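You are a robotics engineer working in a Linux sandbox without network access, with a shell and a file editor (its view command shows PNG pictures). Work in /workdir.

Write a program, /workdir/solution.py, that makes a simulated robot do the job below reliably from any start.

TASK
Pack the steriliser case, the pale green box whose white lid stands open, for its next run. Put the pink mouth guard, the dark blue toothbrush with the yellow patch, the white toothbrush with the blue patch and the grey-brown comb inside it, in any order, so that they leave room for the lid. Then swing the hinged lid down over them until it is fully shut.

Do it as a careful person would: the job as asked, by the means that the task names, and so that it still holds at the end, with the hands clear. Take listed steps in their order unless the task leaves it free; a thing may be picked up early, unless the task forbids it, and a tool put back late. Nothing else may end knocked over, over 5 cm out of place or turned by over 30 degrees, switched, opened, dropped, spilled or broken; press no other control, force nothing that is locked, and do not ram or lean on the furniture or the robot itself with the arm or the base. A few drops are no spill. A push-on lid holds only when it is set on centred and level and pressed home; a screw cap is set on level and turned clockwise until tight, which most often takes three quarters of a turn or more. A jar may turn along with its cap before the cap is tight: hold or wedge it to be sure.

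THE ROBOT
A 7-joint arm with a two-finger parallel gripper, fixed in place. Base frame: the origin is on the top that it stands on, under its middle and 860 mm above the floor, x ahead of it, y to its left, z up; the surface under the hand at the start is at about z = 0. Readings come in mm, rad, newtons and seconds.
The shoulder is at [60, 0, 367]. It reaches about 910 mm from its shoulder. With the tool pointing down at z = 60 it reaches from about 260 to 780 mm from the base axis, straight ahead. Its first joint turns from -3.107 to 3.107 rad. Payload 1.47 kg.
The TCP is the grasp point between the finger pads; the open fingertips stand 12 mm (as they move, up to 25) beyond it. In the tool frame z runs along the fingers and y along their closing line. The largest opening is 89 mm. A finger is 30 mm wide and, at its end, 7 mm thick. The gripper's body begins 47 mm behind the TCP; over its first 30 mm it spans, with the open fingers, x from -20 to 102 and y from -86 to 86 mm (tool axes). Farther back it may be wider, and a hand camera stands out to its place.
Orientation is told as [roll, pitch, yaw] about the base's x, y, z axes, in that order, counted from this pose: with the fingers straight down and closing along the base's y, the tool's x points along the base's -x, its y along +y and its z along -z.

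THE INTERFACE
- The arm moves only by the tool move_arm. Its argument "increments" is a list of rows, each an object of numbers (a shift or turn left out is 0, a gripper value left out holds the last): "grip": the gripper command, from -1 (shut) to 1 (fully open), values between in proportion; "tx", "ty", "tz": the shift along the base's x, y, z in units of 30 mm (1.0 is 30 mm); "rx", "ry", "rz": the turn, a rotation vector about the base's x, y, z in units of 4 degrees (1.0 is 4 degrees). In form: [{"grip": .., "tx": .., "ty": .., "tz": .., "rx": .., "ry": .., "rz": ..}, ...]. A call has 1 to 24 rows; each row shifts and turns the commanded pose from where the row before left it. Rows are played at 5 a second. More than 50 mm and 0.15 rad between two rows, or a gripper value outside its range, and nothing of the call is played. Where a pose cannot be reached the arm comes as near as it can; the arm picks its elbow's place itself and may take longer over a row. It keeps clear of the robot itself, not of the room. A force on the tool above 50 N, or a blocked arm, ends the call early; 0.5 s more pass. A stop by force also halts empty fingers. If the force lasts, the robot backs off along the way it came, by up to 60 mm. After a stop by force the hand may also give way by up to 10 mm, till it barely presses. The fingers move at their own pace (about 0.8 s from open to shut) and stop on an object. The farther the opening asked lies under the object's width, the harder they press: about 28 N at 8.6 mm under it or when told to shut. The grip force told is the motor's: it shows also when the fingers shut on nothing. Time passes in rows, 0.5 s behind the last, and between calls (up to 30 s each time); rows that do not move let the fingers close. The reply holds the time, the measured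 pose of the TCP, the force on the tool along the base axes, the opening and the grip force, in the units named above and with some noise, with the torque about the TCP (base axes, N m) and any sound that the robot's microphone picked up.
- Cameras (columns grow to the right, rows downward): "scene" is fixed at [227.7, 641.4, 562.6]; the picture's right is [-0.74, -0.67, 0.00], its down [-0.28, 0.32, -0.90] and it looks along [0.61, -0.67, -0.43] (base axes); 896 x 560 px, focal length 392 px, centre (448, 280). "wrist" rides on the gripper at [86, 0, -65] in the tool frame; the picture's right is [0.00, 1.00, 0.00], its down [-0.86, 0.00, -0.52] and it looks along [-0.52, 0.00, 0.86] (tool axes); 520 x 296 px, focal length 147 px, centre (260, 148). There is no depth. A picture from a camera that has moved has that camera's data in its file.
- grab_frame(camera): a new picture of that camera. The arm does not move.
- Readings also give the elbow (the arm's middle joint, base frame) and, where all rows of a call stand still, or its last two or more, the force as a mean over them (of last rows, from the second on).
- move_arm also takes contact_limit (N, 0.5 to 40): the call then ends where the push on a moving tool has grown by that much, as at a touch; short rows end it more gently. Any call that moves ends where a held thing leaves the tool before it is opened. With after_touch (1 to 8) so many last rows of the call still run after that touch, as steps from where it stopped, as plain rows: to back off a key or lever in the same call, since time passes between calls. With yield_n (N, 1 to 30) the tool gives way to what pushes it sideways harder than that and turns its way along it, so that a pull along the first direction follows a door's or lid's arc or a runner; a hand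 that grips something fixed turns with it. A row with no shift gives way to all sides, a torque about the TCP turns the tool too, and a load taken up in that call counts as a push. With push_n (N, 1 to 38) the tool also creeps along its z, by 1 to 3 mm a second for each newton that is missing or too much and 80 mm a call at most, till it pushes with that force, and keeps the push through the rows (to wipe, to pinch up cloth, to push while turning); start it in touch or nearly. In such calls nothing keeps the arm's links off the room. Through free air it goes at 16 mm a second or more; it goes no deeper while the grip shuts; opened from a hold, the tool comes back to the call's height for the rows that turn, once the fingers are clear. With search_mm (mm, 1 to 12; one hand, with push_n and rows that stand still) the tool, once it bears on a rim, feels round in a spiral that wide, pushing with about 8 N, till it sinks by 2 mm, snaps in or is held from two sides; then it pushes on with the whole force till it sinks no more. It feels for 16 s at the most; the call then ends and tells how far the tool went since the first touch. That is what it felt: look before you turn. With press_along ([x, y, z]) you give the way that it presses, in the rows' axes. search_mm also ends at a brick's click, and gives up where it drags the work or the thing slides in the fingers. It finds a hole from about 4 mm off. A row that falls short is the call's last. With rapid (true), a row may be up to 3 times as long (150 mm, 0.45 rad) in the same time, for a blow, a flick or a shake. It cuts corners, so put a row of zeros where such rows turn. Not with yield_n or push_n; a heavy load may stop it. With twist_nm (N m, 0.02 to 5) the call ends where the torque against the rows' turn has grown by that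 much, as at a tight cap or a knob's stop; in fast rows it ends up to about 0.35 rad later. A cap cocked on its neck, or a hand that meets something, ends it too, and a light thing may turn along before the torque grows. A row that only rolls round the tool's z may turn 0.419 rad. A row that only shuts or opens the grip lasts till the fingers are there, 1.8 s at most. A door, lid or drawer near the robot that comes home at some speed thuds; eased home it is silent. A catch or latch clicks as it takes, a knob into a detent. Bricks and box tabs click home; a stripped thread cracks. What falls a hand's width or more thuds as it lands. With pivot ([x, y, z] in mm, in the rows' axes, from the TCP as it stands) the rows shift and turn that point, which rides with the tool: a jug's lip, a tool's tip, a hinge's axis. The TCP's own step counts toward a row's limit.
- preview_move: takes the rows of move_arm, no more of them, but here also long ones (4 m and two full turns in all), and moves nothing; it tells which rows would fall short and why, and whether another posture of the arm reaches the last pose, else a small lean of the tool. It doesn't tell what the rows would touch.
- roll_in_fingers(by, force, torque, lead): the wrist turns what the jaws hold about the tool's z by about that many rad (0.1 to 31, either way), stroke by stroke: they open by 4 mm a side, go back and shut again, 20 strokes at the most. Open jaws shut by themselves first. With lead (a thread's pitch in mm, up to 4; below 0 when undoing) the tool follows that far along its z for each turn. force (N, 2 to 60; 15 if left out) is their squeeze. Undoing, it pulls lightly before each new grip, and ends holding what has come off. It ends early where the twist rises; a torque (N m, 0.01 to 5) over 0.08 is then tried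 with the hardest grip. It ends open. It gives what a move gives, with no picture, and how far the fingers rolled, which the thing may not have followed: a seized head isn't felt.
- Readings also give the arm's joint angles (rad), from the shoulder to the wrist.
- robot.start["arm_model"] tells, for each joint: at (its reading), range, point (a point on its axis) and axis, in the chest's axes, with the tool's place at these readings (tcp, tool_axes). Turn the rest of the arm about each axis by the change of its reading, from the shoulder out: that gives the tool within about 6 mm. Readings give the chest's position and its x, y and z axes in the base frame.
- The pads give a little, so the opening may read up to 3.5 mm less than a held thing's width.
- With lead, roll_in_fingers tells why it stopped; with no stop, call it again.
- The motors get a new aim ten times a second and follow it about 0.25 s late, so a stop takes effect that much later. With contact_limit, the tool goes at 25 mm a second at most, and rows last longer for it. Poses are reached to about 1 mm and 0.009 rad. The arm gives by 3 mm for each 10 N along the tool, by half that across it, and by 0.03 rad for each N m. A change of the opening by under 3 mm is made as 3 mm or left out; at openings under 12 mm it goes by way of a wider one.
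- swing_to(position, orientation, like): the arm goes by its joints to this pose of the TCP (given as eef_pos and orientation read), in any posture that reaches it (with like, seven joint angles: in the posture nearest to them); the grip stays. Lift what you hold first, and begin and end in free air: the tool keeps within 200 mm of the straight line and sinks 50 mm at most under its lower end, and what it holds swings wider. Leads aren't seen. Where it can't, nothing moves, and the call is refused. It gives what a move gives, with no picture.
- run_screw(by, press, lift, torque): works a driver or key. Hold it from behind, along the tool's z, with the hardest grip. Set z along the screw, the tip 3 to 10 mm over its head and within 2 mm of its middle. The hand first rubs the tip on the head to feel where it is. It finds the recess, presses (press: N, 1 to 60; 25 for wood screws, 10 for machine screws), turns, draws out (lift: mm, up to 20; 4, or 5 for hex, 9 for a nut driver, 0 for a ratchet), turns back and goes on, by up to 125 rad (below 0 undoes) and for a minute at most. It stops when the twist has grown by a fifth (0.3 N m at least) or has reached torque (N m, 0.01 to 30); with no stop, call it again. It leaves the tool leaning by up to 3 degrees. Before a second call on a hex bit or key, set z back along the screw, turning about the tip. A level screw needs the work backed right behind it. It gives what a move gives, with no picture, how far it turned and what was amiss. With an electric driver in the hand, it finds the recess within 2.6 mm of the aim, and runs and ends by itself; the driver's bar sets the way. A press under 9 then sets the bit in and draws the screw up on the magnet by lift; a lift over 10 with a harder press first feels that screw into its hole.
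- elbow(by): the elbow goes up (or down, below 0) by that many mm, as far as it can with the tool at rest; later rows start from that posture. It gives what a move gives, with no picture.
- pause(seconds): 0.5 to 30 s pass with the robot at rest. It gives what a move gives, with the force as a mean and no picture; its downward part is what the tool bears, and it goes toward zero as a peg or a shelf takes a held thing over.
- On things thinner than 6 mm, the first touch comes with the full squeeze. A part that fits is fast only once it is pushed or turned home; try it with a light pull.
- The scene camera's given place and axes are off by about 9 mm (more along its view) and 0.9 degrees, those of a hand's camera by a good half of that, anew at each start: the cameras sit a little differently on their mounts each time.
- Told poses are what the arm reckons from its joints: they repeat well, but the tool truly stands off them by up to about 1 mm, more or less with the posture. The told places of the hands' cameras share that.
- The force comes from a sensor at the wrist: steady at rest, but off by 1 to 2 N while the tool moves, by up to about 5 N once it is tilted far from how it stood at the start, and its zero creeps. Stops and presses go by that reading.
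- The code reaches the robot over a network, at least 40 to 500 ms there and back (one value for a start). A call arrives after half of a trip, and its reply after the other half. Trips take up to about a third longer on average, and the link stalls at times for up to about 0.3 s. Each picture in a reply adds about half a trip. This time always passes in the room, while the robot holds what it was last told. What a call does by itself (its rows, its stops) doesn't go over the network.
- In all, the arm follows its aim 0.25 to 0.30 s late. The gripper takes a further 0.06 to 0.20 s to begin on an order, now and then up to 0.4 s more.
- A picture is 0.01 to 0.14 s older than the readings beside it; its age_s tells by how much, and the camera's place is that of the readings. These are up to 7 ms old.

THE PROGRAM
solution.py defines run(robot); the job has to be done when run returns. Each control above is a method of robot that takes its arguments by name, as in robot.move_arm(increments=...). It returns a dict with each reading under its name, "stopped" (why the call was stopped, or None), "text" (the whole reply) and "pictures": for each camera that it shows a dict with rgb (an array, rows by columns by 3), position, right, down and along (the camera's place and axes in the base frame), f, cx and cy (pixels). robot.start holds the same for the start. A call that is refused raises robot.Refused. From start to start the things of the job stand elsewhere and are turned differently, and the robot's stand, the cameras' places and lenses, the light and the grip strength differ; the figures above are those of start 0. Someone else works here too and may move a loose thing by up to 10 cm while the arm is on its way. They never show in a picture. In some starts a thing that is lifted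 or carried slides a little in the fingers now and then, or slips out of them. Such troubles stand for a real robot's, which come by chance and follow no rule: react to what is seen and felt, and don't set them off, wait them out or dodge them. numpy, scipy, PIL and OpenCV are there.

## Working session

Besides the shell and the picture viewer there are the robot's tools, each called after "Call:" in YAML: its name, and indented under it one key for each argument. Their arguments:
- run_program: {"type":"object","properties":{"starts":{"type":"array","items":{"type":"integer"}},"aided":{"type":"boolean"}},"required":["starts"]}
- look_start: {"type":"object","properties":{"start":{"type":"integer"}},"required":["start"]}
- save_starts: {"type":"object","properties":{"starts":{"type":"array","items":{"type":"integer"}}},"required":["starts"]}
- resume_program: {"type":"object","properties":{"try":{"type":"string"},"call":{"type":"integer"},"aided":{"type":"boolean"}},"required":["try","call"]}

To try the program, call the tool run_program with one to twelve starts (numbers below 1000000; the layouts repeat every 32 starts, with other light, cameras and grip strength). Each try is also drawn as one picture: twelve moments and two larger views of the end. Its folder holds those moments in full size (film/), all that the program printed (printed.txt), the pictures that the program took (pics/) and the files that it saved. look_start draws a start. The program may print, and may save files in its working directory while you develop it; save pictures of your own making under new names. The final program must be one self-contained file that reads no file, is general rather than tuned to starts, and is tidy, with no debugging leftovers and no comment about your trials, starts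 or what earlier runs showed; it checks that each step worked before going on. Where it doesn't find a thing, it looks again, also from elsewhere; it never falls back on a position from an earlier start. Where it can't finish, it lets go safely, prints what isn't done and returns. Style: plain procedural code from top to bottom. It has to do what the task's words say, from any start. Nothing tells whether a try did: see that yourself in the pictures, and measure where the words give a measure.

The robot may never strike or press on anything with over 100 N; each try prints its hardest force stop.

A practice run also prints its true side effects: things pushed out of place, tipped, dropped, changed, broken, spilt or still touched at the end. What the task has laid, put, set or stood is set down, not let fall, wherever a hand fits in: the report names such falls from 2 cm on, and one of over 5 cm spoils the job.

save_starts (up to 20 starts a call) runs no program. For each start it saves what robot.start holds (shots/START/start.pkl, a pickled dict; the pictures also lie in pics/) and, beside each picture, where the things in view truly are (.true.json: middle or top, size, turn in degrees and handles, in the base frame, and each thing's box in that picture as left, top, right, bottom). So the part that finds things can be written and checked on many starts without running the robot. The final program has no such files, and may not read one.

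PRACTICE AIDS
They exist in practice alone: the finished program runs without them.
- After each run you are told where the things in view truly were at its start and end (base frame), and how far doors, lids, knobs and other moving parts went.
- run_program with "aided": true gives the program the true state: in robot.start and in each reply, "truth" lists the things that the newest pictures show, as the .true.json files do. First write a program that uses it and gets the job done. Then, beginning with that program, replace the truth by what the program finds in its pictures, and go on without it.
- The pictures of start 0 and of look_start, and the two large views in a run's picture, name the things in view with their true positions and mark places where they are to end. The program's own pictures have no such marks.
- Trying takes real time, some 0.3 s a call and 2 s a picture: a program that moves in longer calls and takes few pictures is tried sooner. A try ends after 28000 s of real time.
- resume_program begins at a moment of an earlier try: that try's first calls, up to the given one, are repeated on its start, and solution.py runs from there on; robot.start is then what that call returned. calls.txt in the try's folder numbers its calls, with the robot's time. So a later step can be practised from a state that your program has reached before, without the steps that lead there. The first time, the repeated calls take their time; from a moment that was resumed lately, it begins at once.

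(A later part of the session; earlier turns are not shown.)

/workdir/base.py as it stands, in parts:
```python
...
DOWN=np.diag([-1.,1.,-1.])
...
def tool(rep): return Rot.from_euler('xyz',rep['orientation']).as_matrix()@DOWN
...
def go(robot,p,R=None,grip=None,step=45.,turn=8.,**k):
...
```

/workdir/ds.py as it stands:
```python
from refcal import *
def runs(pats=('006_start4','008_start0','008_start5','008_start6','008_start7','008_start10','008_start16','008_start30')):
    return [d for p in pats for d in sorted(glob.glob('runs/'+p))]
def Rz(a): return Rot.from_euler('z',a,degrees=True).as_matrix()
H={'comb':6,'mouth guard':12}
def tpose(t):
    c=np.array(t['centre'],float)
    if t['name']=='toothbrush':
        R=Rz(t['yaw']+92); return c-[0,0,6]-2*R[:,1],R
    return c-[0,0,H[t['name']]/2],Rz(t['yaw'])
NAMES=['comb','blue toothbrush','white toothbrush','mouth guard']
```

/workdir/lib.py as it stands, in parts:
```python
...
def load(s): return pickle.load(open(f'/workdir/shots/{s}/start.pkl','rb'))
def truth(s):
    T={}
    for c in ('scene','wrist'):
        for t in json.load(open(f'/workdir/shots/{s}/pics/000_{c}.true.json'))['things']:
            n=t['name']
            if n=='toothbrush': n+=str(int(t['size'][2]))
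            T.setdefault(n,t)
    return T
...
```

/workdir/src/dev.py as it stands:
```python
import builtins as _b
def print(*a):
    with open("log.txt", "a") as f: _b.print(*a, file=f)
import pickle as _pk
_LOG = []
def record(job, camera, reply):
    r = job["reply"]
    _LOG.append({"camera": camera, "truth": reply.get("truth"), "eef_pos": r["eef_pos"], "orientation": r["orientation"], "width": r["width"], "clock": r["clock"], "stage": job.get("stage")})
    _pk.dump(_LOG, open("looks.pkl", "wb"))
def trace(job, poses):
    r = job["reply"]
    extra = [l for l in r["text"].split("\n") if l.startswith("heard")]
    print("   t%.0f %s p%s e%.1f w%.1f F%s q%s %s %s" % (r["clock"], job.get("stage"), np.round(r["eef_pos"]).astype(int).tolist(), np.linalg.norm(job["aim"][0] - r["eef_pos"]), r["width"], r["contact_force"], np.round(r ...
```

```bash
cd /workdir; mkdir -p old; cp -r src old/src1; cat > src/a_head.py <<'E'
"""Pack the steriliser case with the comb, two toothbrushes and the mouth guard, then shut its lid.

Lengths are in mm and angles in rad. A pose is (position, 3x3 axes), in the base frame unless told otherwise.
"""
import itertools

import cv2
import numpy as np
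from scipy.spatial.transform import Rotation

DEG = np.pi / 180
X, Y, Z = np.eye(3)
ORIGIN = (np.zeros(3), np.eye(3))

# The case, in its own frame: origin under its middle, x along it, y toward the hinge.
CASE_HALF = np.array([115., 65.])
RIM_Z, FLOOR_Z, WALL = 70., 18., 6.
HINGE = np.array([0., 67., 73.])
LID_REACH, LID_THICK = 143., 7.

# The things in packing order: half sizes along their own x and y, height, and place in the case.
THINGS = {
    "comb": {"half": (65, 15), "height": 6, "slot": (-15, -10)},
    "blue toothbrush": {"half": (83, 6), "height": 12, "slot": (0, 19)},
    "white toothbrush": {"half": (86, 6), "height": 12, "slot": (0, -12)},
    "mouth guard": {"half": (30, 21), "height": 12, "slot": (25, 0)},
}

OPEN = 89.
CLEAR_Z = 190.   # from here up the fingers pass over whatever stands about
TRAVEL_Z = 265.  # and from here up over the open lid


class Unfinished(Exception):
    """The job can't be taken any further."""


# ---------------------------------------------------------------- geometry

def turn(vector):
    return cv2.Rodrigues(np.asarray(vector, float))[0]


def unit(vector):
    return vector / np.maximum(np.linalg.norm(vector, axis=-1, keepdims=True), 1e-9)


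def place_points(pose, points):
    return pose[0] + np.asarray(points, float) @ pose[1].T


def local_points(pose, points):
    return (np.asarray(points, float) - pose[0]) @ pose[1]


def place_pose(frame, pose):
    return place_points(frame, pose[0]), frame[1] @ pose[1]


def local_pose(frame, pose):
    return local_points(frame, pose[0]), frame[1].T @ pose[1]


def apart(first, second):
    """How far two poses differ, a turn counting as the arc that it makes at about 70 mm."""
    return np.linalg.norm(first[0] - second[0]) + 50 * np.linalg.norm(first[1] - second[1])


def tool_axes(heading, pitch=0., roll=0.):
    """Fingers down with the camera toward heading; pitch raises the camera, roll raises one finger."""
    return turn(Z * heading) @ np.diag([1., -1., -1.]) @ turn(Y * pitch) @ turn(X * roll)


def at_height(pose, z):
    return np.array([pose[0][0], pose[0][1], z]), pose[1]


def backed_off(pose, z):
    """The pose drawn back along the fingers to the height z."""
    return pose[0] + pose[1][:, 2] * (z - pose[0][2]) / pose[1][2, 2], pose[1]


def lid_pose(case):
    """The lid's frame: origin on the hinge, its underside in the plane z = 0, its free edge toward -y."""
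    return place_pose(case["pose"], (HINGE, turn(-X * case["lid"])))


def bearing(job, point):
    """The direction of a point from the arm's first axis."""
    return np.arctan2(point[1] - job["shoulder"][1], point[0] - job["shoulder"][0])


def lean_of(pose):
    """The rotation vector that tips the fingers from straight down into this pose."""
    x, y, z = pose[1][:, 2]
    return unit(np.array([y, -x, 0.])) * np.arctan2(np.hypot(x, y), -z)


def twist_of(job, pose):
    """How far the camera is turned from facing away from the robot; the last joint ends near half a turn."""
    level = pose[1][:, 0] @ turn(lean_of(pose)) @ turn(Z * bearing(job, pose[0]))
    return np.arctan2(level[1], level[0])


# ---------------------------------------------------------------- room for the hand

def tip_reach(opening):
    """How far the fingertips stand beyond the TCP."""
    return np.interp(opening, [0, 20, 40, 60, 75, 89], [24.6, 25.2, 24.3, 21.2, 17.4, 12.3])


def box_points(low, high, spacing):
    spans = [np.linspace(a, b, int(np.ceil((b - a) / spacing)) + 1) for a, b in zip(low, high)]
    points = np.array(list(itertools.product(*spans)))
    return points[((points == low) | (points == high)).any(axis=1)]


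def finger_boxes(opening):
    """One finger and its linkage, from the tip back, as low and high corners in the tool's frame."""
    tip, gap = tip_reach(opening), opening / 2
    knuckle = np.interp(opening, [0, 20, 40, 89], [57, 65, 72, 86])
    return [((-15, gap, tip - 15), (15, gap + 7, tip)),
            ((-15, gap, tip - 40), (15, gap + 14, tip - 15)),
            ((-15, gap, tip - 49), (15, gap + 20, tip - 41)),
            ((-15, gap, tip - 62), (15, gap + 24, tip - 49)),
            ((-15, gap + 24, -70), (15, knuckle - 10, tip - 62)),
            ((-15, knuckle - 10, -70), (15, knuckle, tip - 70))]


def hand_points(opening):
    """Points on the fingers, the gripper's body and its camera, in the tool's frame."""
    body = [((-20, -55, -80), (20, 55, -47)), ((-36, -52, -150), (36, 52, -80)),
            ((-58, -20, -130), (-36, 20, -85)), ((68, -15, -105), (102, 15, -57)),
            ((-40, -40, -250), (40, 40, -150))]
    finger = np.vstack([box_points(low, high, 16.) for low, high in finger_boxes(opening)])
    return np.vstack([finger, finger * [1, -1, 1]] + [box_points(low, high, 25.) for low, high in body])


def wrist_of(job, pose):
    """Where the forearm ends: behind the hand and set off toward the robot."""
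    along = pose[1][:, 2]
    outward = unit((pose[0] - job["shoulder"]) * [1, 1, 0])
    return pose[0] - 247 * along - 76 * unit(outward - along * (outward @ along))


def arm_points(job, pose, load):
    """The points that ride with the tool, and points under the wrist and forearm, in the base frame."""
    wrist = wrist_of(job, pose)
    forearm = wrist + np.arange(0, 151, 30)[:, None] * unit(job["shoulder"] + 200 * Z - wrist)
    around = 45 * unit(np.array([(x, y, -z) for x in (-1, 0, 1) for y in (-1, 0, 1) for z in (0.2, 1)]))
    return np.vstack([place_points(pose, load), *(forearm[:, None] + around)])


def awkwardness(job, pose):
    """A cost that grows as the arm nears full stretch, folds up tight or runs out of wrist turn."""
    wrist = wrist_of(job, pose) - job["shoulder"]
    outward = unit((pose[0] - job["shoulder"]) * [1, 1, 0])
    twist = abs(twist_of(job, pose))
    return (max(0., np.linalg.norm(wrist) - 618) + 0.6 * max(0., 165 - wrist @ outward)
            + 0.5 * max(0., twist / DEG - 135) + twist)


def case_boxes(case):
    """The case's walls, lamp tubes, start button and lid, each as (pose, low corner, high corner)."""
    x, y = CASE_HALF
    parts = [((-x, -y, 0), (x, WALL - y, RIM_Z)), ((-x, y - WALL, 0), (x, y, RIM_Z)),
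             ((-x, -y, 0), (WALL - x, y, RIM_Z)), ((x - WALL, -y, 0), (x, y, RIM_Z)),
             ((-90, -y, 48), (90, -49, 56)), ((-90, 49, 48), (90, y, 56)),
             ((33, -y - 8, 24), (57, -y, 46))]
    lid = (lid_pose(case), (-x, -LID_REACH, 0), (x, 0, LID_THICK))
    return [(case["pose"], low, high) for low, high in parts] + [lid]


def fixed_boxes(job):
    """The plate that the arm is bolted to and, once it is found, the case."""
    plate = (ORIGIN, (-165, -140, 78), (138, 225, 100))
    return [plate] + (case_boxes(job["case"]) if job["case"] else [])


def thing_box(name, pose):
    x, y = THINGS[name]["half"]
    return pose, (-x, -y, 0), (x, y, THINGS[name]["height"])


def thing_points(name, pose):
    return place_points(pose, box_points(*thing_box(name, pose)[1:], 15.))


def clearance(points, boxes):
    """The least distance from the points to the boxes, below 0 where a point is inside one."""
    least = np.inf
    for pose, low, high in boxes:
        local = local_points(pose, points)
        outside = np.maximum(np.array(low) - local, local - np.array(high))
        distance = np.linalg.norm(np.maximum(outside, 0), axis=-1) + np.minimum(outside.max(axis=-1), 0)
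        least = np.minimum(least, distance.min(axis=-1))
    return least


E
cat > src/b_arm.py <<'E'
# ---------------------------------------------------------------- moving the arm

def measured_pose(reply):
    axes = Rotation.from_euler("xyz", reply["orientation"]).as_matrix() @ tool_axes(np.pi)
    return np.array(reply["eef_pos"], float), axes


def path_through(job, goals, step, swing=7.5 * DEG):
    """Poses on straight lines through the goals, turning the way that keeps the last joint in its range."""
    poses = [job["aim"]]
    for goal in goals:
        start, end = [np.r_[pose[0], lean_of(pose), bearing(job, pose[0]) + twist_of(job, pose)]
                      for pose in (poses[-1], goal)]
        change = end - start
        count = int(max(np.linalg.norm(change[:3]) / step, np.linalg.norm(change[3:] * [1.3, 1.3, 0, 1]) / swing)) + 1
        poses += [(state[:3], turn(state[3:6]) @ tool_axes(state[6])) for state in np.linspace(start, end, count + 1)[1:]]
    return poses


def rows_along(poses):
    rows = []
    for before, after in zip(poses, poses[1:]):
        spin = Rotation.from_matrix(after[1] @ before[1].T).as_rotvec()
        values = np.r_[(after[0] - before[0]) / 30, spin / (4 * DEG)]
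        rows.append(dict(zip(("tx", "ty", "tz", "rx", "ry", "rz"), map(float, values))))
    return rows


def move(job, goals, step=40., **limits):
    """Go through the goals, at most step mm a row. True if the arm got there, False if something stopped it."""
    poses = path_through(job, goals, step)
    rows = rows_along(poses)
    for first in range(0, len(rows), 24):
        job["reply"] = job["robot"].move_arm(increments=rows[first:first + 24], **limits)
        aim, reached = poses[min(first + 24, len(rows))], measured_pose(job["reply"])
        trace(job, aim)  # DEV
        if job["reply"]["stopped"] or apart(aim, reached) > 10:
            job["aim"] = reached
            return False
        # Rows add up small errors, so the tally of the aim is drawn toward what the arm reports.
        job["aim"] = (aim[0] + reached[0]) / 2, Rotation.from_matrix([aim[1], reached[1]]).mean().as_matrix()
    return True


def set_grip(job, opening):
    """Drive the jaws to an opening and tell where they came to rest."""
    if abs(job["reply"]["width"] - opening) > 3:
        job["reply"] = job["robot"].move_arm(increments=[{"grip": float(2 * min(opening, OPEN) / OPEN - 1)}] * 2)
        trace(job, job["aim"])  # DEV
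    return job["reply"]["width"]


def swing_to(job, pose):
    """Swing to a pose in the plain posture: elbow up and the whole arm in one upright plane."""
    angles = Rotation.from_matrix(pose[1] @ tool_axes(np.pi).T).as_euler("xyz")
    like = [float(bearing(job, pose[0])), -0.2, 0., 2.1, 0., 1.3, float(-twist_of(job, pose))]
    try:
        job["reply"] = job["robot"].swing_to(position=pose[0].tolist(), orientation=angles.tolist(), like=like)
    except job["robot"].Refused:
        print("   swing refused", __import__("sys").exc_info()[1])  # DEV
        return False
    trace(job, pose)  # DEV
    job["aim"] = measured_pose(job["reply"])
    return not job["reply"]["stopped"]


def can_follow(job, goals):
    """Ask the robot whether its joints and its own body allow this way."""
    try:
        reply = job["robot"].preview_move(increments=rows_along(path_through(job, goals, 130., 30 * DEG)))
    except job["robot"].Refused:
        print("   preview refused", __import__("sys").exc_info()[1])  # DEV
        return False
    if "would fall short" in reply: print("   preview:", reply["text"][:150])  # DEV
    return "would fall short" not in reply


def ways_over(job, goal, heights, detours=([],)):
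    """Ways that rise to one of the heights, cross, and come down on the goal, upright or along the fingers."""
    ways = []
    for z, detour in itertools.product(heights, detours):
        for rise, sink in itertools.product((backed_off, at_height), repeat=2):
            if (rise is backed_off or job["aim"][1][2, 2] > -0.998) and (sink is backed_off or goal[1][2, 2] > -0.998):
                ways.append([rise(job["aim"], max(z, job["aim"][0][2])), *[at_height(pose, z) for pose in detour],
                             sink(goal, z), goal])
    return ways


def first_clear(job, ways, load):
    """The first of the ways to one goal that keeps hand and load off the case and that the arm can follow."""
    def gap(poses):
        return clearance(np.vstack([arm_points(job, pose, load) for pose in poses]), fixed_boxes(job))

    needed = min(15., gap([job["aim"], ways[0][-1]]) - 1)
    return next((way for way in ways if gap(path_through(job, way, 18.)) > needed and can_follow(job, way)), None)


def travel(job, way, step=35.):
    """Follow a way, slowly and by feel where the hand is low among things. After a touch it draws back."""
    poses = path_through(job, way, step)
    legs = zip(poses, poses[1:])
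    for low, stretch in itertools.groupby(legs, lambda leg: leg[1][0][2] < min(CLEAR_Z - 3, leg[0][0][2] + 5)):
        goals = [end for _, end in stretch]
        if not (move(job, goals, 15., contact_limit=4.5) if low else move(job, goals, step + 3)):
            passed = int(np.argmin([apart(job["aim"], pose) for pose in poses]))
            move(job, [poses[max(passed - 1, 0)]], 10.)
            return False
    return True


E
python - <<'E'
import re
s=open('/workdir/src/dev.py').read()
s=s.replace('def trace(job, poses):','def trace(job, aim):').replace('job["aim"][0] - r["eef_pos"]','aim[0] - r["eef_pos"]')
open('/workdir/src/dev.py','w').write(s)
E
grep -n "lid" runs/008_start5/log.txt runs/008_start7/log.txt runs/008_start10/log.txt | cut -c1-190; sed -n 1,200p runs/008_start6/log.txt | grep -i -A3 "grasp mouth guard (" | cut -c1-200 | head -30; grep -A4 "grasp mouth guard (" runs/008_start10/log.txt | cut -c1-200 | head -40
```

```text
runs/008_start5/log.txt:69:   t183 lid p[191, -506, 262] e0.9 w50.0 F[-0.1, -0.2, 0.4] q[-1.9, 0.3, 0.7, 1.9, -0.2, 1.0, 1.3]  
runs/008_start5/log.txt:70:   t186 lid p[253, -581, 262] e1.1 w50.0 F[-0.7, -0.2, 0.3] q[-1.7, 0.6, 0.6, 1.5, -0.4, 1.2, 1.4]  
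runs/008_start5/log.txt:71:   t189 lid p[254, -580, 225] e0.7 w50.0 F[-0.5, -0.3, 0.4] q[-1.7, 0.7, 0.6, 1.5, -0.4, 1.1, 1.4]  
runs/008_start5/log.txt:72:   t196 lid p[169, -479, 151] e0.3 w50.3 F[-1.2, 1.2, 0.3] q[-2.0, 0.4, 0.6, 2.2, -0.4, 0.6, 1.3]  
runs/008_start5/log.txt:73:   t202 lid p[154, -459, 91] e0.9 w50.0 F[-0.9, 0.9, -0.1] q[-2.1, 0.6, 0.5, 2.6, -0.4, -0.3, 1.1]  
runs/008_start5/log.txt:74:   t204 lid p[144, -449, 93] e0.7 w50.0 F[-0.1, -0.3, 0.1] q[-2.2, 0.6, 0.5, 2.6, -0.4, -0.3, 1.1]  
runs/008_start5/log.txt:75:   t206 lid p[165, -474, 135] e0.5 w50.0 F[-0.1, 0.0, 0.3] q[-2.1, 0.5, 0.7, 2.2, -0.5, 0.7, 1.4]  
runs/008_start5/log.txt:76:   t208 lid p[165, -474, 135] e0.2 w0.0 F[0.0, -0.1, 0.3] q[-2.1, 0.5, 0.7, 2.2, -0.5, 0.7, 1.4]  
runs/008_start5/log.txt:77:   t214 lid p[166, -474, 106] e7.5 w0.0 F[-0.1, 0.0, 0.7] q[-2.0, 0.6, 0.6, 2.2, -0.6, 0.6, 1.5]  TOUCH
runs/008_start5/log.txt:78:  lid top 80.89999999999998
runs/008_start5/log.txt:79:   t216 lid p[165, -474, 220] e0.2 w88.4 F[-0.4, -0.1, 0.0] q[-2.2, 0.3, 0.9, 2.1, -0.3, 0.8, 1.3]  
runs/008_start7/log.txt:79:   t179 lid p[121, -488, 262] e0.7 w50.1 F[0.2, -0.3, 0.7] q[0.9, -0.2, -2.3, 2.1, -0.2, 0.9, 0.3]  
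runs/008_start7/log.txt:80:   t181 lid p[23, -482, 262] e0.7 w50.1 F[-0.2, -0.7, 0.6] q[0.7, -0.2, -2.3, 2.1, -0.2, 0.9, 0.1]  
runs/008_start7/log.txt:81:   t184 lid p[24, -482, 225] e0.3 w50.1 F[-0.1, -0.5, 0.3] q[0.8, -0.2, -2.4, 2.1, -0.2, 0.8, 0.1]  
runs/008_start7/log.txt:82:   t192 lid p[155, -489, 151] e0.5 w50.4 F[1.6, 0.4, 0.7] q[1.1, -0.5, -2.5, 2.1, -0.5, 0.7, 0.6]  
runs/008_start7/log.txt:83:   t197 lid p[180, -490, 91] e0.6 w50.1 F[1.9, -0.8, -0.1] q[1.6, -0.8, -2.7, 1.8, -0.9, 1.2, 1.1] ['heard: thud'] 
runs/008_start7/log.txt:84:   t199 lid p[194, -491, 94] e0.3 w50.1 F[0.4, -1.4, 0.3] q[1.6, -0.8, -2.6, 1.8, -0.9, 1.2, 1.1]  
runs/008_start7/log.txt:85:   t202 lid p[161, -489, 136] e0.7 w50.1 F[-0.2, -0.4, -0.1] q[1.1, -0.5, -2.4, 2.1, -0.6, 0.7, 0.6]  
runs/008_start7/log.txt:86:   t204 lid p[161, -489, 136] e0.2 w0.0 F[-0.1, -0.2, 0.3] q[1.0, -0.5, -2.4, 2.1, -0.6, 0.7, 0.6]  
runs/008_start7/log.txt:87:   t209 lid p[160, -489, 105] e7.4 w0.0 F[0.0, -0.3, 0.5] q[1.1, -0.6, -2.5, 2.1, -0.6, 0.6, 0.7]  TOUCH
runs/008_start7/log.txt:88:  lid top 80.79999999999998
runs/008_start7/log.txt:89:   t210 lid p[161, -489, 220] e0.4 w88.8 F[-0.1, -0.2, -0.3] q[0.9, -0.3, -2.3, 2.1, -0.3, 0.9, 0.5]  
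runs/008_start10/log.txt:86:   t181 lid p[409, 192, 262] e0.5 w49.9 F[-0.5, 0.0, -0.2] q[1.6, -0.3, -1.0, 2.4, -0.3, 0.9, -0.2]  
runs/008_start10/log.txt:87:   t183 lid p[488, 133, 262] e0.5 w49.9 F[-0.4, 0.8, 0.2] q[1.7, 0.1, -1.4, 2.2, 0.1, 0.9, -0.7]  
runs/008_start10/log.txt:88:   t186 lid p[487, 133, 224] e0.4 w49.9 F[-0.5, 0.5, 0.2] q[1.5, 0.2, -1.3, 2.3, 0.3, 0.8, -0.8]  
runs/008_start10/log.txt:89:   t193 lid p[382, 212, 151] e0.7 w49.9 F[-0.6, 1.2, -0.4] q[1.8, 0.2, -1.1, 2.6, 0.3, 0.5, -0.5]  
runs/008_start10/log.txt:90:   t199 lid p[362, 228, 91] e0.4 w49.9 F[-0.5, 1.3, -1.4] q[2.0, 0.6, -1.0, 2.6, 0.1, 0.3, 0.1] ['heard: thud'] 
runs/008_start10/log.txt:91:   t200 lid p[351, 236, 94] e0.8 w49.9 F[1.0, 0.7, -0.9] q[2.1, 0.6, -1.1, 2.6, -0.0, 0.3, 0.2]  
runs/008_start10/log.txt:92:   t203 lid p[377, 216, 135] e0.4 w49.9 F[-0.1, 0.6, 0.0] q[1.5, 0.2, -0.9, 2.6, 0.3, 0.5, -0.5]  
runs/008_start10/log.txt:93:   t205 lid p[377, 216, 135] e0.4 w0.0 F[-0.1, 0.7, 0.1] q[1.5, 0.2, -0.9, 2.6, 0.3, 0.5, -0.5]  
runs/008_start10/log.txt:94:   t210 lid p[377, 216, 105] e7.3 w0.0 F[-0.3, 0.5, 0.7] q[1.4, 0.3, -0.7, 2.5, 0.5, 0.4, -0.7]  TOUCH
runs/008_start10/log.txt:95:  lid top 80.69999999999999
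runs/008_start10/log.txt:96:   t211 lid p[377, 216, 220] e0.4 w88.7 F[-0.2, 0.3, 0.2] q[1.5, -0.2, -0.9, 2.5, -0.2, 0.8, -0.2]  
  grasp mouth guard (array([-9.28130361, -1.58605752]), 150, 0, -16, 0) 19.0 twist -7
   t148 hover mouth guard p[248, -112, 163] e58.9 w88.4 F[0.0, 0.0, -0.2] q[0.1, -0.6, -0.8, 3.0, -0.5, 0.8, 0.4]  STOP stopped in row 18: the force on the tool passed its limit at 59 N (the readings 
   t151 grasp mouth guard p[212, -88, 58] e1.6 w71.6 F[-1.4, 2.1, 3.8] q[0.5, 0.2, -0.8, 3.0, 0.5, 0.4, -0.3]  
   t154 grasp mouth guard p[207, -83, 32] e6.0 w71.6 F[-0.7, 1.6, 0.6] q[0.2, 0.3, -0.5, 2.9, 0.9, 0.3, -0.5]  TOUCH
--
  grasp mouth guard (array([ 9.28130361, -1.58605752]), 30, 3, -32, 0) 26.2 twist 52
   t166 hover mouth guard p[241, -50, 112] e0.5 w88.4 F[-0.4, 0.0, 0.1] q[0.6, 0.0, -0.6, 2.8, -0.3, 0.9, -0.2]  
   t168 grasp mouth guard p[210, -64, 59] e1.2 w71.9 F[0.3, -0.2, 5.0] q[0.6, 0.3, -0.7, 2.9, -0.2, 0.6, -0.3]  
   t172 grasp mouth guard p[196, -70, 34] e7.5 w72.9 F[0.6, -0.5, 4.9] q[0.6, 0.4, -0.6, 2.9, -0.1, 0.4, -0.4]  TOUCH
--
  grasp mouth guard (array([ 9.28130361, -1.58605752]), 30, 0, 32, 0) 27.5 twist -128
   t185 hover mouth guard p[321, -15, 262] e1.2 w88.4 F[-0.3, 0.0, -0.1] q[0.3, -0.2, -0.2, 2.4, -0.2, 1.4, 2.7]  
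   t187 hover mouth guard p[242, -50, 112] e0.6 w88.4 F[-0.2, 0.3, -0.1] q[0.2, 0.0, -0.2, 2.8, -0.3, 0.9, 3.0]  
   t190 grasp mouth guard p[212, -64, 58] e2.2 w71.9 F[1.3, 0.3, 4.4] q[0.2, 0.2, -0.3, 2.9, -0.4, 0.6, 3.0]  
--
  grasp mouth guard (array([-9.28130361, -1.58605752]), 150, 0, -16, 0) 58.7 twist -4
   t206 hover mouth guard p[222, -93, 111] e1.0 w88.4 F[-0.2, -0.1, 0.3] q[0.6, -0.7, -1.5, 2.9, -1.0, 1.0, 0.7]  
   t209 grasp mouth guard p[210, -84, 56] e0.6 w71.6 F[0.0, -0.1, 0.4] q[1.0, -0.6, -1.9, 2.9, -1.2, 0.7, 0.8]  
   t212 grasp mouth guard p[203, -78, 26] e0.8 w71.6 F[-0.3, -0.2, 0.5] q[1.2, -0.7, -2.2, 2.9, -1.4, 0.7, 1.0]  
  grasp mouth guard (array([ 3.33429343, -7.7990103 ]), 60, 0, 8, 0) 3.1 twist -27
   t109 hover mouth guard p[220, 205, 109] e0.7 w88.7 F[0.0, 0.6, -0.2] q[0.9, -0.1, -0.2, 3.0, -0.7, 0.1, 1.0]  
   t111 grasp mouth guard p[228, 208, 54] e0.9 w76.9 F[0.1, 0.6, 0.0] q[0.8, 0.3, -0.2, 2.7, -2.0, -0.0, 2.2]  
   t114 grasp mouth guard p[231, 209, 24] e0.9 w76.9 F[0.2, 0.9, 0.0] q[0.6, 0.4, 0.1, 2.6, -2.2, 0.1, 2.5]  
   t116 grasp mouth guard p[231, 209, 25] e0.7 w58.9 F[0.1, 0.7, -0.3] q[0.6, 0.4, 0.1, 2.6, -2.2, 0.1, 2.5]  
--
  grasp mouth guard (array([ -0.95565746, -13.62418632]), 105, 0, -16, 0) 6.8 twist -29
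   t128 hover mouth guard p[206, 184, 110] e0.6 w88.7 F[-1.0, -0.9, 0.5] q[1.5, -0.1, -0.7, 2.9, 0.1, 0.6, 0.3]  
   t130 grasp mouth guard p[191, 177, 55] e1.0 w76.9 F[-1.2, -0.4, 0.0] q[1.5, 0.2, -0.5, 2.8, 0.6, 0.4, -0.1]  
   t133 grasp mouth guard p[184, 172, 26] e0.7 w76.9 F[-1.0, -0.4, 0.2] q[1.4, 0.4, -0.4, 2.8, 0.9, 0.4, -0.3]  
   t135 grasp mouth guard p[184, 172, 26] e0.5 w52.4 F[-1.5, -0.8, 3.0] q[1.4, 0.4, -0.4, 2.8, 0.9, 0.4, -0.3]  
--
  grasp mouth guard (array([ 3.33429343, -7.7990103 ]), 60, 3, 24, 0) 9.1 twist 110
   t147 hover mouth guard p[240, 157, 141] e1.2 w88.7 F[-1.4, -0.2, 0.1] q[1.8, -1.1, -1.6, 2.7, -0.9, 1.2, -1.6]  
   t148 hover mouth guard p[227, 161, 112] e0.9 w88.7 F[-1.3, -0.9, 0.1] q[1.9, -1.1, -1.7, 2.8, -1.0, 1.1, -1.6]  
   t150 grasp mouth guard p[204, 168, 56] e1.0 w76.9 F[-1.7, -1.0, 0.3] q[2.0, -1.1, -2.0, 2.8, -1.3, 0.9, -1.5]  
   t153 grasp mouth guard p[192, 171, 30] e3.1 w76.9 F[-1.0, -1.1, 2.4] q[2.1, -1.2, -2.1, 2.8, -1.4, 0.9, -1.4]  TOUCH
--
  grasp mouth guard (array([  0.95565746, -13.62418632]), 75, 0, -8, -3) 13.9 twist -58
   t164 hover mouth guard p[212, 187, 262] e1.4 w88.7 F[-0.8, -0.2, 0.1] q[1.2, -0.7, -0.3, 2.8, -0.1, 1.1, 1.0]  
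   t166 hover mouth guard p[190, 179, 112] e1.9 w88.7 F[-0.8, -0.5, -0.2] q[1.3, -0.2, -0.4, 3.0, -0.0, 0.5, 0.9]  
   t167 grasp mouth guard p[184, 177, 56] e0.6 w76.9 F[-0.8, -0.1, 0.1] q[1.4, 0.2, -0.3, 3.0, 0.8, 0.2, 0.3]  
   t170 grasp mouth guard p[179, 176, 26] e0.9 w76.9 F[-0.5, 0.1, -0.1] q[1.3, 0.3, -0.1, 2.8, 1.3, 0.2, -0.1]  
```

```bash
cd /workdir; python - <<'E'
s=open('src/b_arm.py').read()
s=s.replace("""                             sink(goal, z), goal])""","""                             sink(goal, z), sink(goal, np.clip(CLEAR_Z, goal[0][2], z)), goal])""")
s=s.replace("""    for z, detour in itertools.product(heights, detours):
""","""    for z, detour in itertools.product(np.unique(np.maximum(heights, goal[0][2])), detours):
""")
s=s.replace("""        count = int(max(np.linalg.norm(change[:3]) / step, np.linalg.norm(change[3:] * [1.3, 1.3, 0, 1]) / swing)) + 1
        poses += [(state[:3], turn(state[3:6]) @ tool_axes(state[6])) for state in np.linspace(start, end, count + 1)[1:]]
""","""        steps = max(np.linalg.norm(change[:3]) / step, np.linalg.norm(change[3:] * [1.3, 1.3, 0, 1]) / swing)
        states = np.linspace(start, end, int(steps + 1.99))[1:]
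        poses += [(state[:3], turn(state[3:6]) @ tool_axes(state[6])) for state in states]
""")
s=s.replace("move(job, goals, step + 3)","move(job, goals, step)")
s+='''def go_over(job, goal):
    """Take the hand over everything to a high pose. True if it got there."""
    way = first_clear(job, ways_over(job, goal, (CLEAR_Z, TRAVEL_Z)), hand_points(job["reply"]["width"]))
    return bool(way) and travel(job, way)


'''
open('src/b_arm.py','w').write(s)
E
cat > src/c_truth.py <<'E'
# ---------------------------------------------------------------- truth stand-in

def take(job, camera):
    reply = job["robot"].grab_frame(camera=camera)
    record(job, camera, reply)
    return reply

def learn(job, reply):
    for t in reply["truth"]:
        c = np.array(t["centre"], float)
        if t["name"] == "toothbrush":
            name = "white toothbrush" if t["size"][2] > 170 else "blue toothbrush"
            R = turn(Z * (t["yaw"] + 92) * DEG)
            job["seen"][name] = (c - 6 * Z - 2 * R[:, 1], R)
        elif t["name"] in THINGS:
            job["seen"][t["name"]] = (c - THINGS[t["name"]]["height"] / 2 * Z, turn(Z * (t["yaw"] + 180 * (t["tilt"] > 90)) * DEG))
        elif t["name"] == "UV steriliser":
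            job["body"] = t
        elif t["name"] == "UV steriliser lid":
            job["lidt"] = t
    if "body" in job and "lidt" in job:
        x = -np.array(job["lidt"]["axis"]); R = turn(Z * job["body"]["yaw"] * DEG) @ turn(-Y * x[2])
        job["case"] = {"pose": (np.array(job["body"]["centre"]) - 35 * R[:, 2], R), "lid": job["lidt"]["now"] * DEG}

def lookout(job, angle, radius=440., pitch=24 * DEG):
    return job["shoulder"] * [1, 1, 0] + turn(Z * angle) @ [radius, 0, 290], tool_axes(angle, pitch)

def survey(job):
    a0 = bearing(job, job["aim"][0])
    if not any(swing_to(job, lookout(job, a0 * share, pitch=pitch * DEG)) for share in (1, 0.8) for pitch in (10, 0)): raise Unfinished("swing")
    for a in sorted(np.array([-66, -22, 22, 66]) * DEG, key=lambda a: abs(a - a0))[:3]:
        if go_over(job, lookout(job, a)): take(job, "wrist")
    learn(job, job["robot"].start)

def check_case(job):
    learn(job, take(job, "wrist")); return True

def check_thing(job, name):
    learn(job, take(job, "wrist")); return True

def check_held(job, name, held):
    learn(job, take(job, "wrist"))
    held["pose"] = (local_points(job["aim"], job["seen"][name][0]), held["pose"][1])

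def find(job, name):
    go_over(job, at_height(job["aim"], 230.)); set_grip(job, OPEN)
    learn(job, take(job, "scene")); learn(job, take(job, "wrist"))


E
cat > src/d_task.py <<'E'
# ---------------------------------------------------------------- picking a thing up

def grip_options(name, spare):
    """Ways to hold a thing, in its frame: (point, heading of the tool, width held, room to open, cost)."""
    options = []
    if name == "mouth guard":
        # Its outline is half an ellipse: one jaw takes the end of a leg, the other the far side of the arch.
        half, depth = THINGS[name]["half"][0], 2 * THINGS[name]["half"][1]
        for angle in np.arange(-60, 61, 15) * DEG:
            line = np.array([np.cos(angle), np.sin(angle)]) * (1 if angle >= 0 else -1)
            arch = line * [half ** 2, depth ** 2] / np.linalg.norm(line * [half, depth])
            end = np.array([-half * np.sign(line[0]), 0])
            width = (arch - end) @ line
            cost = np.interp(abs(angle) / DEG, [0, 30, 60], [3, 0, 12])
            options.append(((arch + end) / 2 - [0, depth / 2], angle + np.pi / 2, width, width + spare, cost))
        return options
    width = 2 * THINGS[name]["half"][1]
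    balance, shifts = (0, (0, -20, 20, -40, 40)) if name == "comb" else (12, (0, -20, 15, 30, 45))
    for shift, skew in itertools.product(shifts, np.array([0, -15, 15, -30, 30]) * DEG):
        room = width / np.cos(skew) + 30 * np.tan(abs(skew)) + spare
        options.append((np.array([balance + shift, 0.]), skew, width, room, 0.25 * abs(shift) + 0.6 * abs(skew) / DEG))
    return options


def grasp_choices(job, name):
    """Poses of the tool that hold the thing with the fingertips just off what it lies on, cheapest first."""
    pose = job["seen"][name]
    yaw = np.arctan2(pose[1][1, 0], pose[1][0, 0])
    rolls = (0, -6, 6, -12, 12) if "toothbrush" in name else (0, -3, 3)
    choices = []
    for point, heading, width, room, cost in grip_options(name, 11 if within_walls(job, pose[0]) else 18):
        hand = hand_points(room)
        for flip, pitch, roll in itertools.product((0, np.pi), range(-32, 33, 8), rolls):
            axes = tool_axes(yaw + heading + flip, pitch * DEG, roll * DEG)
            lift = 1. + 15 * abs(axes[:, 0] @ pose[1][:, 2]) + (room / 2 + 7) * abs(axes[2, 1])
            grasp = (place_points(pose, [*point, lift]) - tip_reach(width) * axes[:, 2], axes)
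            total = cost + max(0.3 * pitch, -0.5 * pitch) + abs(roll) * width / 20 + awkwardness(job, grasp)
            total += 30 * sum(apart(failed, grasp) < 30 for failed in job["failed"]) - 6 * is_over(job, grasp, 15)
            choices.append({"pose": grasp, "width": width, "room": room, "hand": hand, "cost": total})
            choices[-1]["dev"] = (point.round().tolist(), round(heading / DEG), round(flip), pitch, roll)  # DEV
    return sorted(choices, key=lambda choice: choice["cost"])


def within_walls(job, points):
    return bool(np.all(np.abs(local_points(job["case"]["pose"], points)[..., :2]) < CASE_HALF))


def is_over(job, pose, tolerance):
    return min(apart(job["aim"], sink(pose, job["aim"][0][2])) for sink in (backed_off, at_height)) < tolerance


def plan_grasp(job, name):
    """The best grasp that leaves room for the hand, with a clear way to just above it."""
    loose = [thing_box(other, pose) for other, pose in job["seen"].items() if other != name]
    clear = []
    for choice in grasp_choices(job, name):
        points = arm_points(job, choice["pose"], choice["hand"])
        gap = clearance(points, fixed_boxes(job))
        if gap > 1:
            choice["cost"] += 2.5 * max(0., 12 - gap) + 3 * max(0., 5 - clearance(points, loose))
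            choice["dev"] += (round(gap),)  # DEV
            clear.append(choice)
        if len(clear) == 200:
            break
    for choice in sorted(clear, key=lambda choice: choice["cost"])[:40]:
        near = backed_off(choice["pose"], choice["pose"][0][2] + 30)
        ways = [[near]] * is_over(job, near, 35) + ways_over(job, near, (CLEAR_Z, TRAVEL_Z))
        choice["way"] = first_clear(job, ways, choice["hand"])
        if choice["way"]:
            print("  grasp", name, choice["dev"], round(choice["cost"], 1), "twist", round(twist_of(job, choice["pose"]) / DEG))  # DEV
            return choice
    return None


def approach(job, name):
    """Bring the open jaws just above the thing, looking from on high and again from there. Gives the grasp."""
    for _ in range(7):
        grasp = plan_grasp(job, name)
        if grasp is None:
            return None
        close = len(grasp["way"]) == 1
        job["stage"] = ("near " if close else "hover ") + name  # DEV
        set_grip(job, grasp["room"])
        if not travel(job, grasp["way"] if close else grasp["way"][:-1]):
            job["failed"].append(grasp["pose"])
            close = False
        before = job["seen"][name]
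        if not check_thing(job, name):
            return None
        if close and apart(before, job["seen"][name]) < 8:
            grasp["pose"] = place_pose(job["seen"][name], local_pose(before, grasp["pose"]))
            return grasp
    return None


def pick_up(job, name, grasp):
    """Go down round the thing, grip it and lift it a little. Gives how it sits in the hand, or None."""
    job["stage"] = "grasp " + name  # DEV
    pose, z = grasp["pose"], grasp["pose"][0][2]
    move(job, [backed_off(pose, z + 20), pose], 3., contact_limit=4.5)
    if apart(job["aim"], pose) < 6 and abs(set_grip(job, 0) - grasp["width"]) < 7:
        held = {"pose": local_pose(job["aim"], job["seen"][name]), "width": job["reply"]["width"]}
        if move(job, [backed_off(pose, z + 40)], 8.) and still_held(job, held):
            job["stage"] = "lifted " + name  # DEV
            check_held(job, name, held)
            return held
    job["failed"].append(pose)
    set_grip(job, grasp["room"])
    move(job, [backed_off(job["aim"], z + 40)], 15.)
    return None


def still_held(job, held):
    return job["reply"]["width"] > 0.55 * held["width"] and "left the tool" not in (job["reply"]["stopped"] or "")


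# ---------------------------------------------------------------- laying it in the case

def in_case(job, pose):
    return place_pose(job["case"]["pose"], pose)


def plan_release(job, name, held):
    """The pose, in the case's frame, that lays the thing flat and near its place with room for the hand."""
    boxes = case_boxes({"pose": ORIGIN, "lid": job["case"]["lid"]})
    hand, body = hand_points(held["width"] + 8), thing_points(name, held["pose"])
    length, _, up = held["pose"][1].T
    headings = np.arange(-120, -59, 15) * DEG if name == "mouth guard" else np.arctan2(length[1], length[0]) + np.array([0, np.pi])
    level = np.arctan2(up[0], -up[2])
    shifts = np.array(list(itertools.product((-12., 0., 12.), np.arange(-30., 31, 3), [0.])))
    best = (np.inf, None)
    for heading, share, roll in itertools.product(headings, (1, 0.6, 0.3), (0, -8, 8, -15, 15)):
        axes = tool_axes(heading, share * level, roll * DEG)
        points = body @ axes.T
        spot = np.array([*THINGS[name]["slot"], 0.]) - points.mean(axis=0)
        spot[2] = FLOOR_Z - min(points[:, 2].min(), (hand @ axes.T)[:, 2].min())
        spots = spot + shifts
        gap = clearance(spots[:, None] + hand @ axes.T, boxes)
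        margin = ([105, 47] - np.abs(spots[:, None] + points)[..., :2]).min(axis=(1, 2))
        drop = spot[2] + points[:, 2].mean() - FLOOR_Z
        pose = in_case(job, (spot, axes))
        cost = np.linalg.norm(shifts, axis=1) + 4 * np.maximum(0, 8 - gap) + 4 * np.maximum(0, 8 - margin)
        cost += drop + 0.2 * abs(roll) + awkwardness(job, pose) + 2 * abs(twist_of(job, pose) - twist_of(job, job["aim"]))
        if cost.min() < best[0]:
            best = (cost.min(), (spots[cost.argmin()], axes))
            dev = (round(heading / DEG), round(share * level / DEG), roll, spots[cost.argmin()].round().tolist(), round(gap[cost.argmin()]), round(margin[cost.argmin()]), round(drop))  # DEV
    print("  release", name, dev)  # DEV
    return best[1]


def over_release(release):
    """The pose over the case, clear of the rim and away from the lid, from which a thing is lowered."""
    return np.array([release[0][0], -25., release[0][2] + 85]), release[1]


def carry(job, name, held, goal):
    """Take the thing to a pose over the case, as low as there is room. True if it got there."""
    ends = [[(place_points(job["case"]["pose"], [x, -45, 0]), goal[1])] for x in (-225, 225)]
    ends.sort(key=lambda detour: apart(detour[0], job["aim"]))
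    ways = ways_over(job, goal, (held["lowest"], CLEAR_Z, TRAVEL_Z + 10, TRAVEL_Z + 35), ([], ends[0]))
    way = first_clear(job, ways, np.vstack([hand_points(held["width"]), thing_points(name, held["pose"])]))
    print("  way", way and [pose[0].round().tolist() for pose in way])  # DEV
    if way and travel(job, way, 25.):
        return True
    held["lowest"] = CLEAR_Z
    return False


def lay_in(job, name, held):
    """Carry the thing over the case, lower it till it touches and let go. False if it was lost on the way."""
    held["lowest"] = 0.
    release = plan_release(job, name, held)
    for _ in range(6):
        job["stage"] = "carry " + name  # DEV
        arrived = carry(job, name, held, in_case(job, over_release(release)))
        if not still_held(job, held):
            return False
        if not arrived:
            continue
        check_held(job, name, held)
        release = plan_release(job, name, held)
        over, z = in_case(job, over_release(release)), release[0][2]
        if apart(over, job["aim"]) > 40:
            continue
        job["stage"] = "lower " + name  # DEV
        if move(job, [in_case(job, at_height(release, z + rise)) for rise in (70, 28)], 5., contact_limit=3.5):
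            move(job, [in_case(job, at_height(release, z - 6))], 1.5, contact_limit=2.5)
        height = local_points(job["case"]["pose"], job["reply"]["eef_pos"])[2] - z
        print("  height", name, round(height, 1), job["reply"]["torque"])  # DEV
        laid = still_held(job, held) and height < 32
        if laid:
            set_grip(job, held["width"] + 9)
        move(job, [in_case(job, at_height(release, z + 70)), over], 15.)
        if laid or not still_held(job, held):
            return laid
    raise Unfinished(f"the {name} can't be brought down into the case")


# ---------------------------------------------------------------- shutting the lid

def jaws_round_lid(angle, heading, along):
    """The pose, in the case's frame, in which the lid's free edge leans on the inside of the front finger."""
    lean = max(0., 30 * DEG - angle)
    axes = turn(X * lean) @ tool_axes(heading)
    edge = HINGE + turn(-X * angle) @ [along, -LID_REACH, 0]
    return edge + turn(X * lean) @ [0, 25., tip_reach(50.) - 14], axes


def shut_lid(job):
    job["stage"] = "lid"  # DEV
    heading = min((0., np.pi), key=lambda h: sum(awkwardness(job, in_case(job, jaws_round_lid(a, h, 0.))) for a in (0, 1.6)))
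    go_over(job, in_case(job, (TRAVEL_Z * Z, tool_axes(heading))))
    check_case(job)
    set_grip(job, 50.)
    first = job["case"]["lid"] - 8 * DEG
    start = in_case(job, jaws_round_lid(first, heading, 0.))
    move(job, [at_height(start, TRAVEL_Z)])
    move(job, [start], 4., contact_limit=4)
    arc = [in_case(job, jaws_round_lid(a, heading, 0.)) for a in np.interp(np.arange(72), [0, 16, 36, 71], [first, 45 * DEG, 7 * DEG, -1 * DEG])]
    move(job, arc, contact_limit=8)
    end = jaws_round_lid(-1 * DEG, heading, 0.)
    move(job, [in_case(job, (end[0] + [0, -14, 3], end[1]))], 3., contact_limit=8)
    move(job, [in_case(job, (end[0] + [0, -25, 40], end[1])), in_case(job, (np.array([0, -40., 125.]), tool_axes(heading)))], 15.)
    set_grip(job, 0)
    move(job, [in_case(job, (np.array([0, -40., 98.]), tool_axes(heading)))], 1.6, contact_limit=4)
    print("  lid top", local_points(job["case"]["pose"], job["reply"]["eef_pos"])[2] - tip_reach(0))  # DEV
    move(job, [at_height(job["aim"], 220.)])
    set_grip(job, OPEN)
    job["stage"] = "end"  # DEV
    check_case(job)


def run(robot):
    job = {"robot": robot, "reply": robot.start, "aim": measured_pose(robot.start), "seen": {}, "failed": [], "case": None,
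           "shoulder": np.add(robot.start["chest position"], robot.start["arm_model"]["point"][1])}
    job["stage"] = "survey"
    survey(job)
    job["stage"] = "case"
    over = min((in_case(job, (np.array([0., -10., TRAVEL_Z]), tool_axes(h))) for h in (0, np.pi)), key=lambda p: awkwardness(job, p))
    go_over(job, over); check_case(job)
    for name in THINGS:
        for _ in range(4):
            grasp = approach(job, name)
            held = grasp and pick_up(job, name, grasp)
            if held and lay_in(job, name, held):
                move(job, [at_height(job["aim"], CLEAR_Z)]); set_grip(job, OPEN)
                job["stage"] = "laid " + name; check_case(job)
                break
            print("  RETRY", name)
            job["stage"] = "lost " + name
            find(job, name)
            if "brush" in name and job["seen"][name][0][2] > 8: break
    shut_lid(job)
E
cat src/a_head.py src/dev.py src/b_arm.py src/c_truth.py src/d_task.py > solution.py
cat > mock.py <<'E'
import sys,os,runpy,time,numpy as np,copy
from lib import *
from base import tool,DOWN
from scipy.spatial.transform import Rotation as Rot
class R:
    class Refused(Exception): pass
    def __init__(s,k):
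        s.start=load(k); s.T=list(truth(k).values()); s.start['truth']=s.T; s.p=np.array(s.start['eef_pos']); s.R=tool(s.start); s.w=88.8; s.t=0; s.held=None; s.n=0
    def rep(s):
        s.n+=1
        if s.held: s.held[0]['centre']=list(s.p+s.R@s.held[1])
        return {'eef_pos':list(s.p),'orientation':list(Rot.from_matrix(s.R@DOWN).as_euler('xyz')),'width':s.w,'stopped':None,'text':'','clock':s.t,'contact_force':0,'torque':0,'joint angles':[0],'truth':copy.deepcopy(s.T)}
    def move_arm(s,increments,**k):
        assert 1<=len(increments)<=24
        for r in increments:
            d=30*np.array([r.get(a,0) for a in('tx','ty','tz')]); w=np.radians(4)*np.array([r.get(a,0) for a in('rx','ry','rz')])
            assert np.linalg.norm(d)<50 and np.linalg.norm(w)<.15,(d,w)
            s.p=s.p+d; s.R=Rot.from_rotvec(w).as_matrix()@s.R; s.t+=max(.2,np.linalg.norm(d)/25 if k else 0)
            if 'grip' in r:
                s.w=(r['grip']+1)*44.5; s.held=None
                if s.w==0:
                    for t in s.T:
                        if t['name'] in('comb','toothbrush','mouth guard') and np.linalg.norm(s.p+20*s.R[:,2]-t['centre'])<(62 if s.p[2]<45 else 0):
                            if s.held is None or np.linalg.norm(s.held[1]*[.2,1,1])>np.linalg.norm((t['centre']-s.p)@s.R*[.2,1,1]):
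                                s.held=(t,(t['centre']-s.p)@s.R); s.w={'comb':30,'toothbrush':11,'mouth guard':58.8}[t['name']]
        s.t+=.8; return s.rep()
    def swing_to(s,position,orientation,like): s.p=np.array(position); s.R=tool({'orientation':orientation}); return s.rep()
    def preview_move(s,increments):
        if len(increments)>24: raise s.Refused('long')
        return {}
    def grab_frame(s,camera): s.t+=1; return s.rep()
os.makedirs('/tmp/mock',exist_ok=True); os.chdir('/tmp/mock')
for k in map(int,sys.argv[1:]):
    open('log.txt','w').close(); r=R(k); t=time.time()
    runpy.run_path('/workdir/solution.py')['run'](r)
    print(k,'sim',round(r.t),'cpu',round(time.time()-t),'calls',r.n); os.system(f'cp log.txt log{k}.txt; grep -E "RETRY|refused" log.txt')
E
python mock.py 6 25 5; grep -E "^  (grasp|release|way)" /tmp/mock/log6.txt /tmp/mock/log25.txt | cut -c11-220
```

```text
Traceback (most recent call last):
  File "/workdir/mock.py", line 35, in <module>
    runpy.run_path('/workdir/solution.py')['run'](r)
    ~~~~~~~~~~~~~~~~~~~~~~~~~~~~~~~~~~~~~~~~~~~~~^^^
  File "/workdir/solution.py", line 621, in run
    grasp = approach(job, name)
  File "/workdir/solution.py", line 456, in approach
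    grasp = plan_grasp(job, name)
  File "/workdir/solution.py", line 445, in plan_grasp
    ways = [[near]] * is_over(job, near, 35) + ways_over(job, near, (CLEAR_Z, TRAVEL_Z))
           ~~~~~~~~~^~~~~~~~~~~~~~~~~~~~~~~~
TypeError: can't multiply sequence by non-int of type 'numpy.bool'
grep: /tmp/mock/log6.txt: No such file or directory
grep: /tmp/mock/log25.txt: No such file or directory
```

```bash
cd /workdir; sed -i 's/ways = \[\[near\]\] \* is_over(job, near, 35) + ways_over/ways = ([[near]] if is_over(job, near, 35) else []) + ways_over/' src/d_task.py; cat > mk.sh <<'E'
cd /workdir; cat src/a_head.py src/dev.py src/b_arm.py src/${1:-c_see}.py src/d_task.py > solution.py
E
sh mk.sh c_truth; export OMP_NUM_THREADS=1; python mock.py 6 25 5; grep -E "^  (grasp|release|way)" /tmp/mock/log6.txt /tmp/mock/log25.txt | cut -c11-220
```

```text
6 sim 281 cpu 11 calls 108
25 sim 293 cpu 10 calls 104
5 sim 274 cpu 9 calls 104
log6.txt:  grasp comb ([0.0, 0.0], 0, 3, 0, 0, 192) 0.4 twist 25
log6.txt:  grasp comb ([0.0, 0.0], 0, 3, 0, 0, 192) -5.6 twist 25
log6.txt:  release comb (-180, 0, 0, [-15.0, -7.0, 44.0], 5, 25, 3)
log6.txt:  way [[585.0, 90.0, 132.0], [415.0, -295.0, 132.0], [415.0, -295.0, 132.0], [415.0, -295.0, 132.0]]
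log6.txt:  release comb (-180, 0, 0, [-15.0, -7.0, 44.0], 5, 25, 3)
log6.txt:  grasp blue toothbrush ([12.0, 0.0], 0, 0, 0, 0, 45) 0.1 twist 7
log6.txt:  grasp blue toothbrush ([12.0, 0.0], 0, 0, 0, 0, 45) -5.9 twist 7
log6.txt:  release blue toothbrush (180, 0, -8, [-12.0, 7.0, 45.0], 7, 22, 7)
log6.txt:  way [[455.0, -51.0, 133.0], [416.0, -292.0, 133.0], [416.0, -292.0, 133.0], [416.0, -292.0, 133.0]]
log6.txt:  release blue toothbrush (0, 0, 8, [10.0, 7.0, 45.0], 7, 22, 8)
log6.txt:  way [[424.0, -294.0, 190.0], [432.0, -273.0, 190.0], [432.0, -273.0, 190.0], [424.0, -271.0, 133.0]]
log6.txt:  release blue toothbrush (0, 0, 8, [14.0, 7.0, 45.0], 7, 22, 8)
log6.txt:  grasp white toothbrush ([12.0, 0.0], 0, 0, 0, 0, 92) 0.0 twist -2
log6.txt:  grasp white toothbrush ([12.0, 0.0], 0, 0, 0, 0, 92) -6.0 twist -2
log6.txt:  release white toothbrush (180, 0, 0, [-12.0, -12.0, 44.0], 8, 19, 6)
log6.txt:  way [[421.0, 12.0, 132.0], [515.0, -79.0, 132.0], [416.0, -292.0, 132.0], [416.0, -292.0, 132.0], [416.0, -292.0, 132.0]]
log6.txt:  release white toothbrush (180, 0, 0, [-10.0, -9.0, 44.0], 11, 19, 6)
log6.txt:  grasp mouth guard ([9.0, -2.0], 30, 0, 32, 0, 23) 27.5 twist -128
log6.txt:  grasp mouth guard ([9.0, -2.0], 30, 0, 32, 0, 23) 21.5 twist -128
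log6.txt:  release mouth guard (-90, 10, 0, [19.0, -4.0, 59.0], 11, 11, 19)
log6.txt:  way [[285.0, -30.0, 190.0], [515.0, -79.0, 190.0], [420.0, -259.0, 190.0], [420.0, -259.0, 190.0], [427.0, -263.0, 147.0]]
log6.txt:  release mouth guard (-90, 10, 0, [19.0, -2.0, 60.0], 9, 11, 19)
log25.txt:  grasp comb ([0.0, 0.0], 0, 0, 0, 0, 201) 0.1 twist -7
log25.txt:  grasp comb ([0.0, 0.0], 0, 0, 0, 0, 201) -5.9 twist -7
log25.txt:  release comb (0, 0, 0, [-15.0, -7.0, 44.0], 5, 25, 3)
log25.txt:  way [[468.0, -337.0, 131.0], [190.0, -287.0, 131.0], [70.0, -455.0, 131.0], [70.0, -455.0, 131.0], [70.0, -455.0, 131.0]]
log25.txt:  release comb (0, 0, 0, [-15.0, -7.0, 44.0], 5, 25, 3)
log25.txt:  grasp blue toothbrush ([12.0, 0.0], 0, 0, 0, 0, 51) 0.2 twist 11
log25.txt:  grasp blue toothbrush ([12.0, 0.0], 0, 0, 0, 0, 51) -5.8 twist 11
log25.txt:  release blue toothbrush (0, 0, 8, [12.0, 7.0, 45.0], 8, 22, 7)
log25.txt:  way [[321.0, -393.0, 134.0], [190.0, -287.0, 134.0], [52.0, -475.0, 134.0], [52.0, -475.0, 134.0], [52.0, -475.0, 134.0]]
log25.txt:  release blue toothbrush (0, 0, 8, [10.0, 6.0, 45.0], 7, 22, 8)
log25.txt:  grasp white toothbrush ([12.0, 0.0], 0, 0, 0, 0, 109) 0.1 twist 4
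log25.txt:  grasp white toothbrush ([12.0, 0.0], 0, 0, 0, 0, 109) -5.9 twist 4
log25.txt:  release white toothbrush (0, 0, 0, [12.0, -12.0, 44.0], 8, 19, 6)
log25.txt:  way [[341.0, -325.0, 132.0], [190.0, -287.0, 132.0], [52.0, -476.0, 132.0], [52.0, -476.0, 132.0], [52.0, -476.0, 132.0]]
log25.txt:  release white toothbrush (0, 0, -8, [10.0, -11.0, 45.0], 9, 19, 7)
log25.txt:  grasp mouth guard ([6.0, -4.0], 45, 3, 32, 0, 43) 17.8 twist -124
log25.txt:  grasp mouth guard ([6.0, -4.0], 45, 3, 32, 0, 43) 11.8 twist -124
log25.txt:  release mouth guard (-60, 10, 8, [26.0, 5.0, 63.0], 10, 14, 20)
log25.txt:  way [[286.0, -9.0, 152.0], [43.0, -486.0, 152.0], [43.0, -486.0, 152.0], [43.0, -486.0, 152.0]]
log25.txt:  release mouth guard (-60, 10, 8, [26.0, 8.0, 64.0], 8, 14, 20)
```

```bash
cd /workdir; python - <<'E'
s=open('src/d_task.py').read()
s=s.replace("+ awkwardness(job, pose) + 2 * abs(twist_of(job, pose) - twist_of(job, job[\"aim\"]))","+ awkwardness(job, pose)\n        cost += abs(twist_of(job, pose) - twist_of(job, job[\"aim\"])) * (12 if within_walls(job, job[\"aim\"][0]) else 2)")
open('src/d_task.py','w').write(s)
E
sh mk.sh c_truth; export OMP_NUM_THREADS=1; python mock.py 1 2 3 8 9 11 12 17 27 28 2>&1 | tail -20
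```

```text
1 sim 260 cpu 9 calls 104
2 sim 266 cpu 9 calls 102
3 sim 264 cpu 9 calls 103
8 sim 264 cpu 9 calls 101
9 sim 250 cpu 9 calls 101
11 sim 291 cpu 9 calls 106
12 sim 276 cpu 9 calls 106
17 sim 239 cpu 8 calls 100
27 sim 261 cpu 9 calls 102
28 sim 258 cpu 9 calls 102
```

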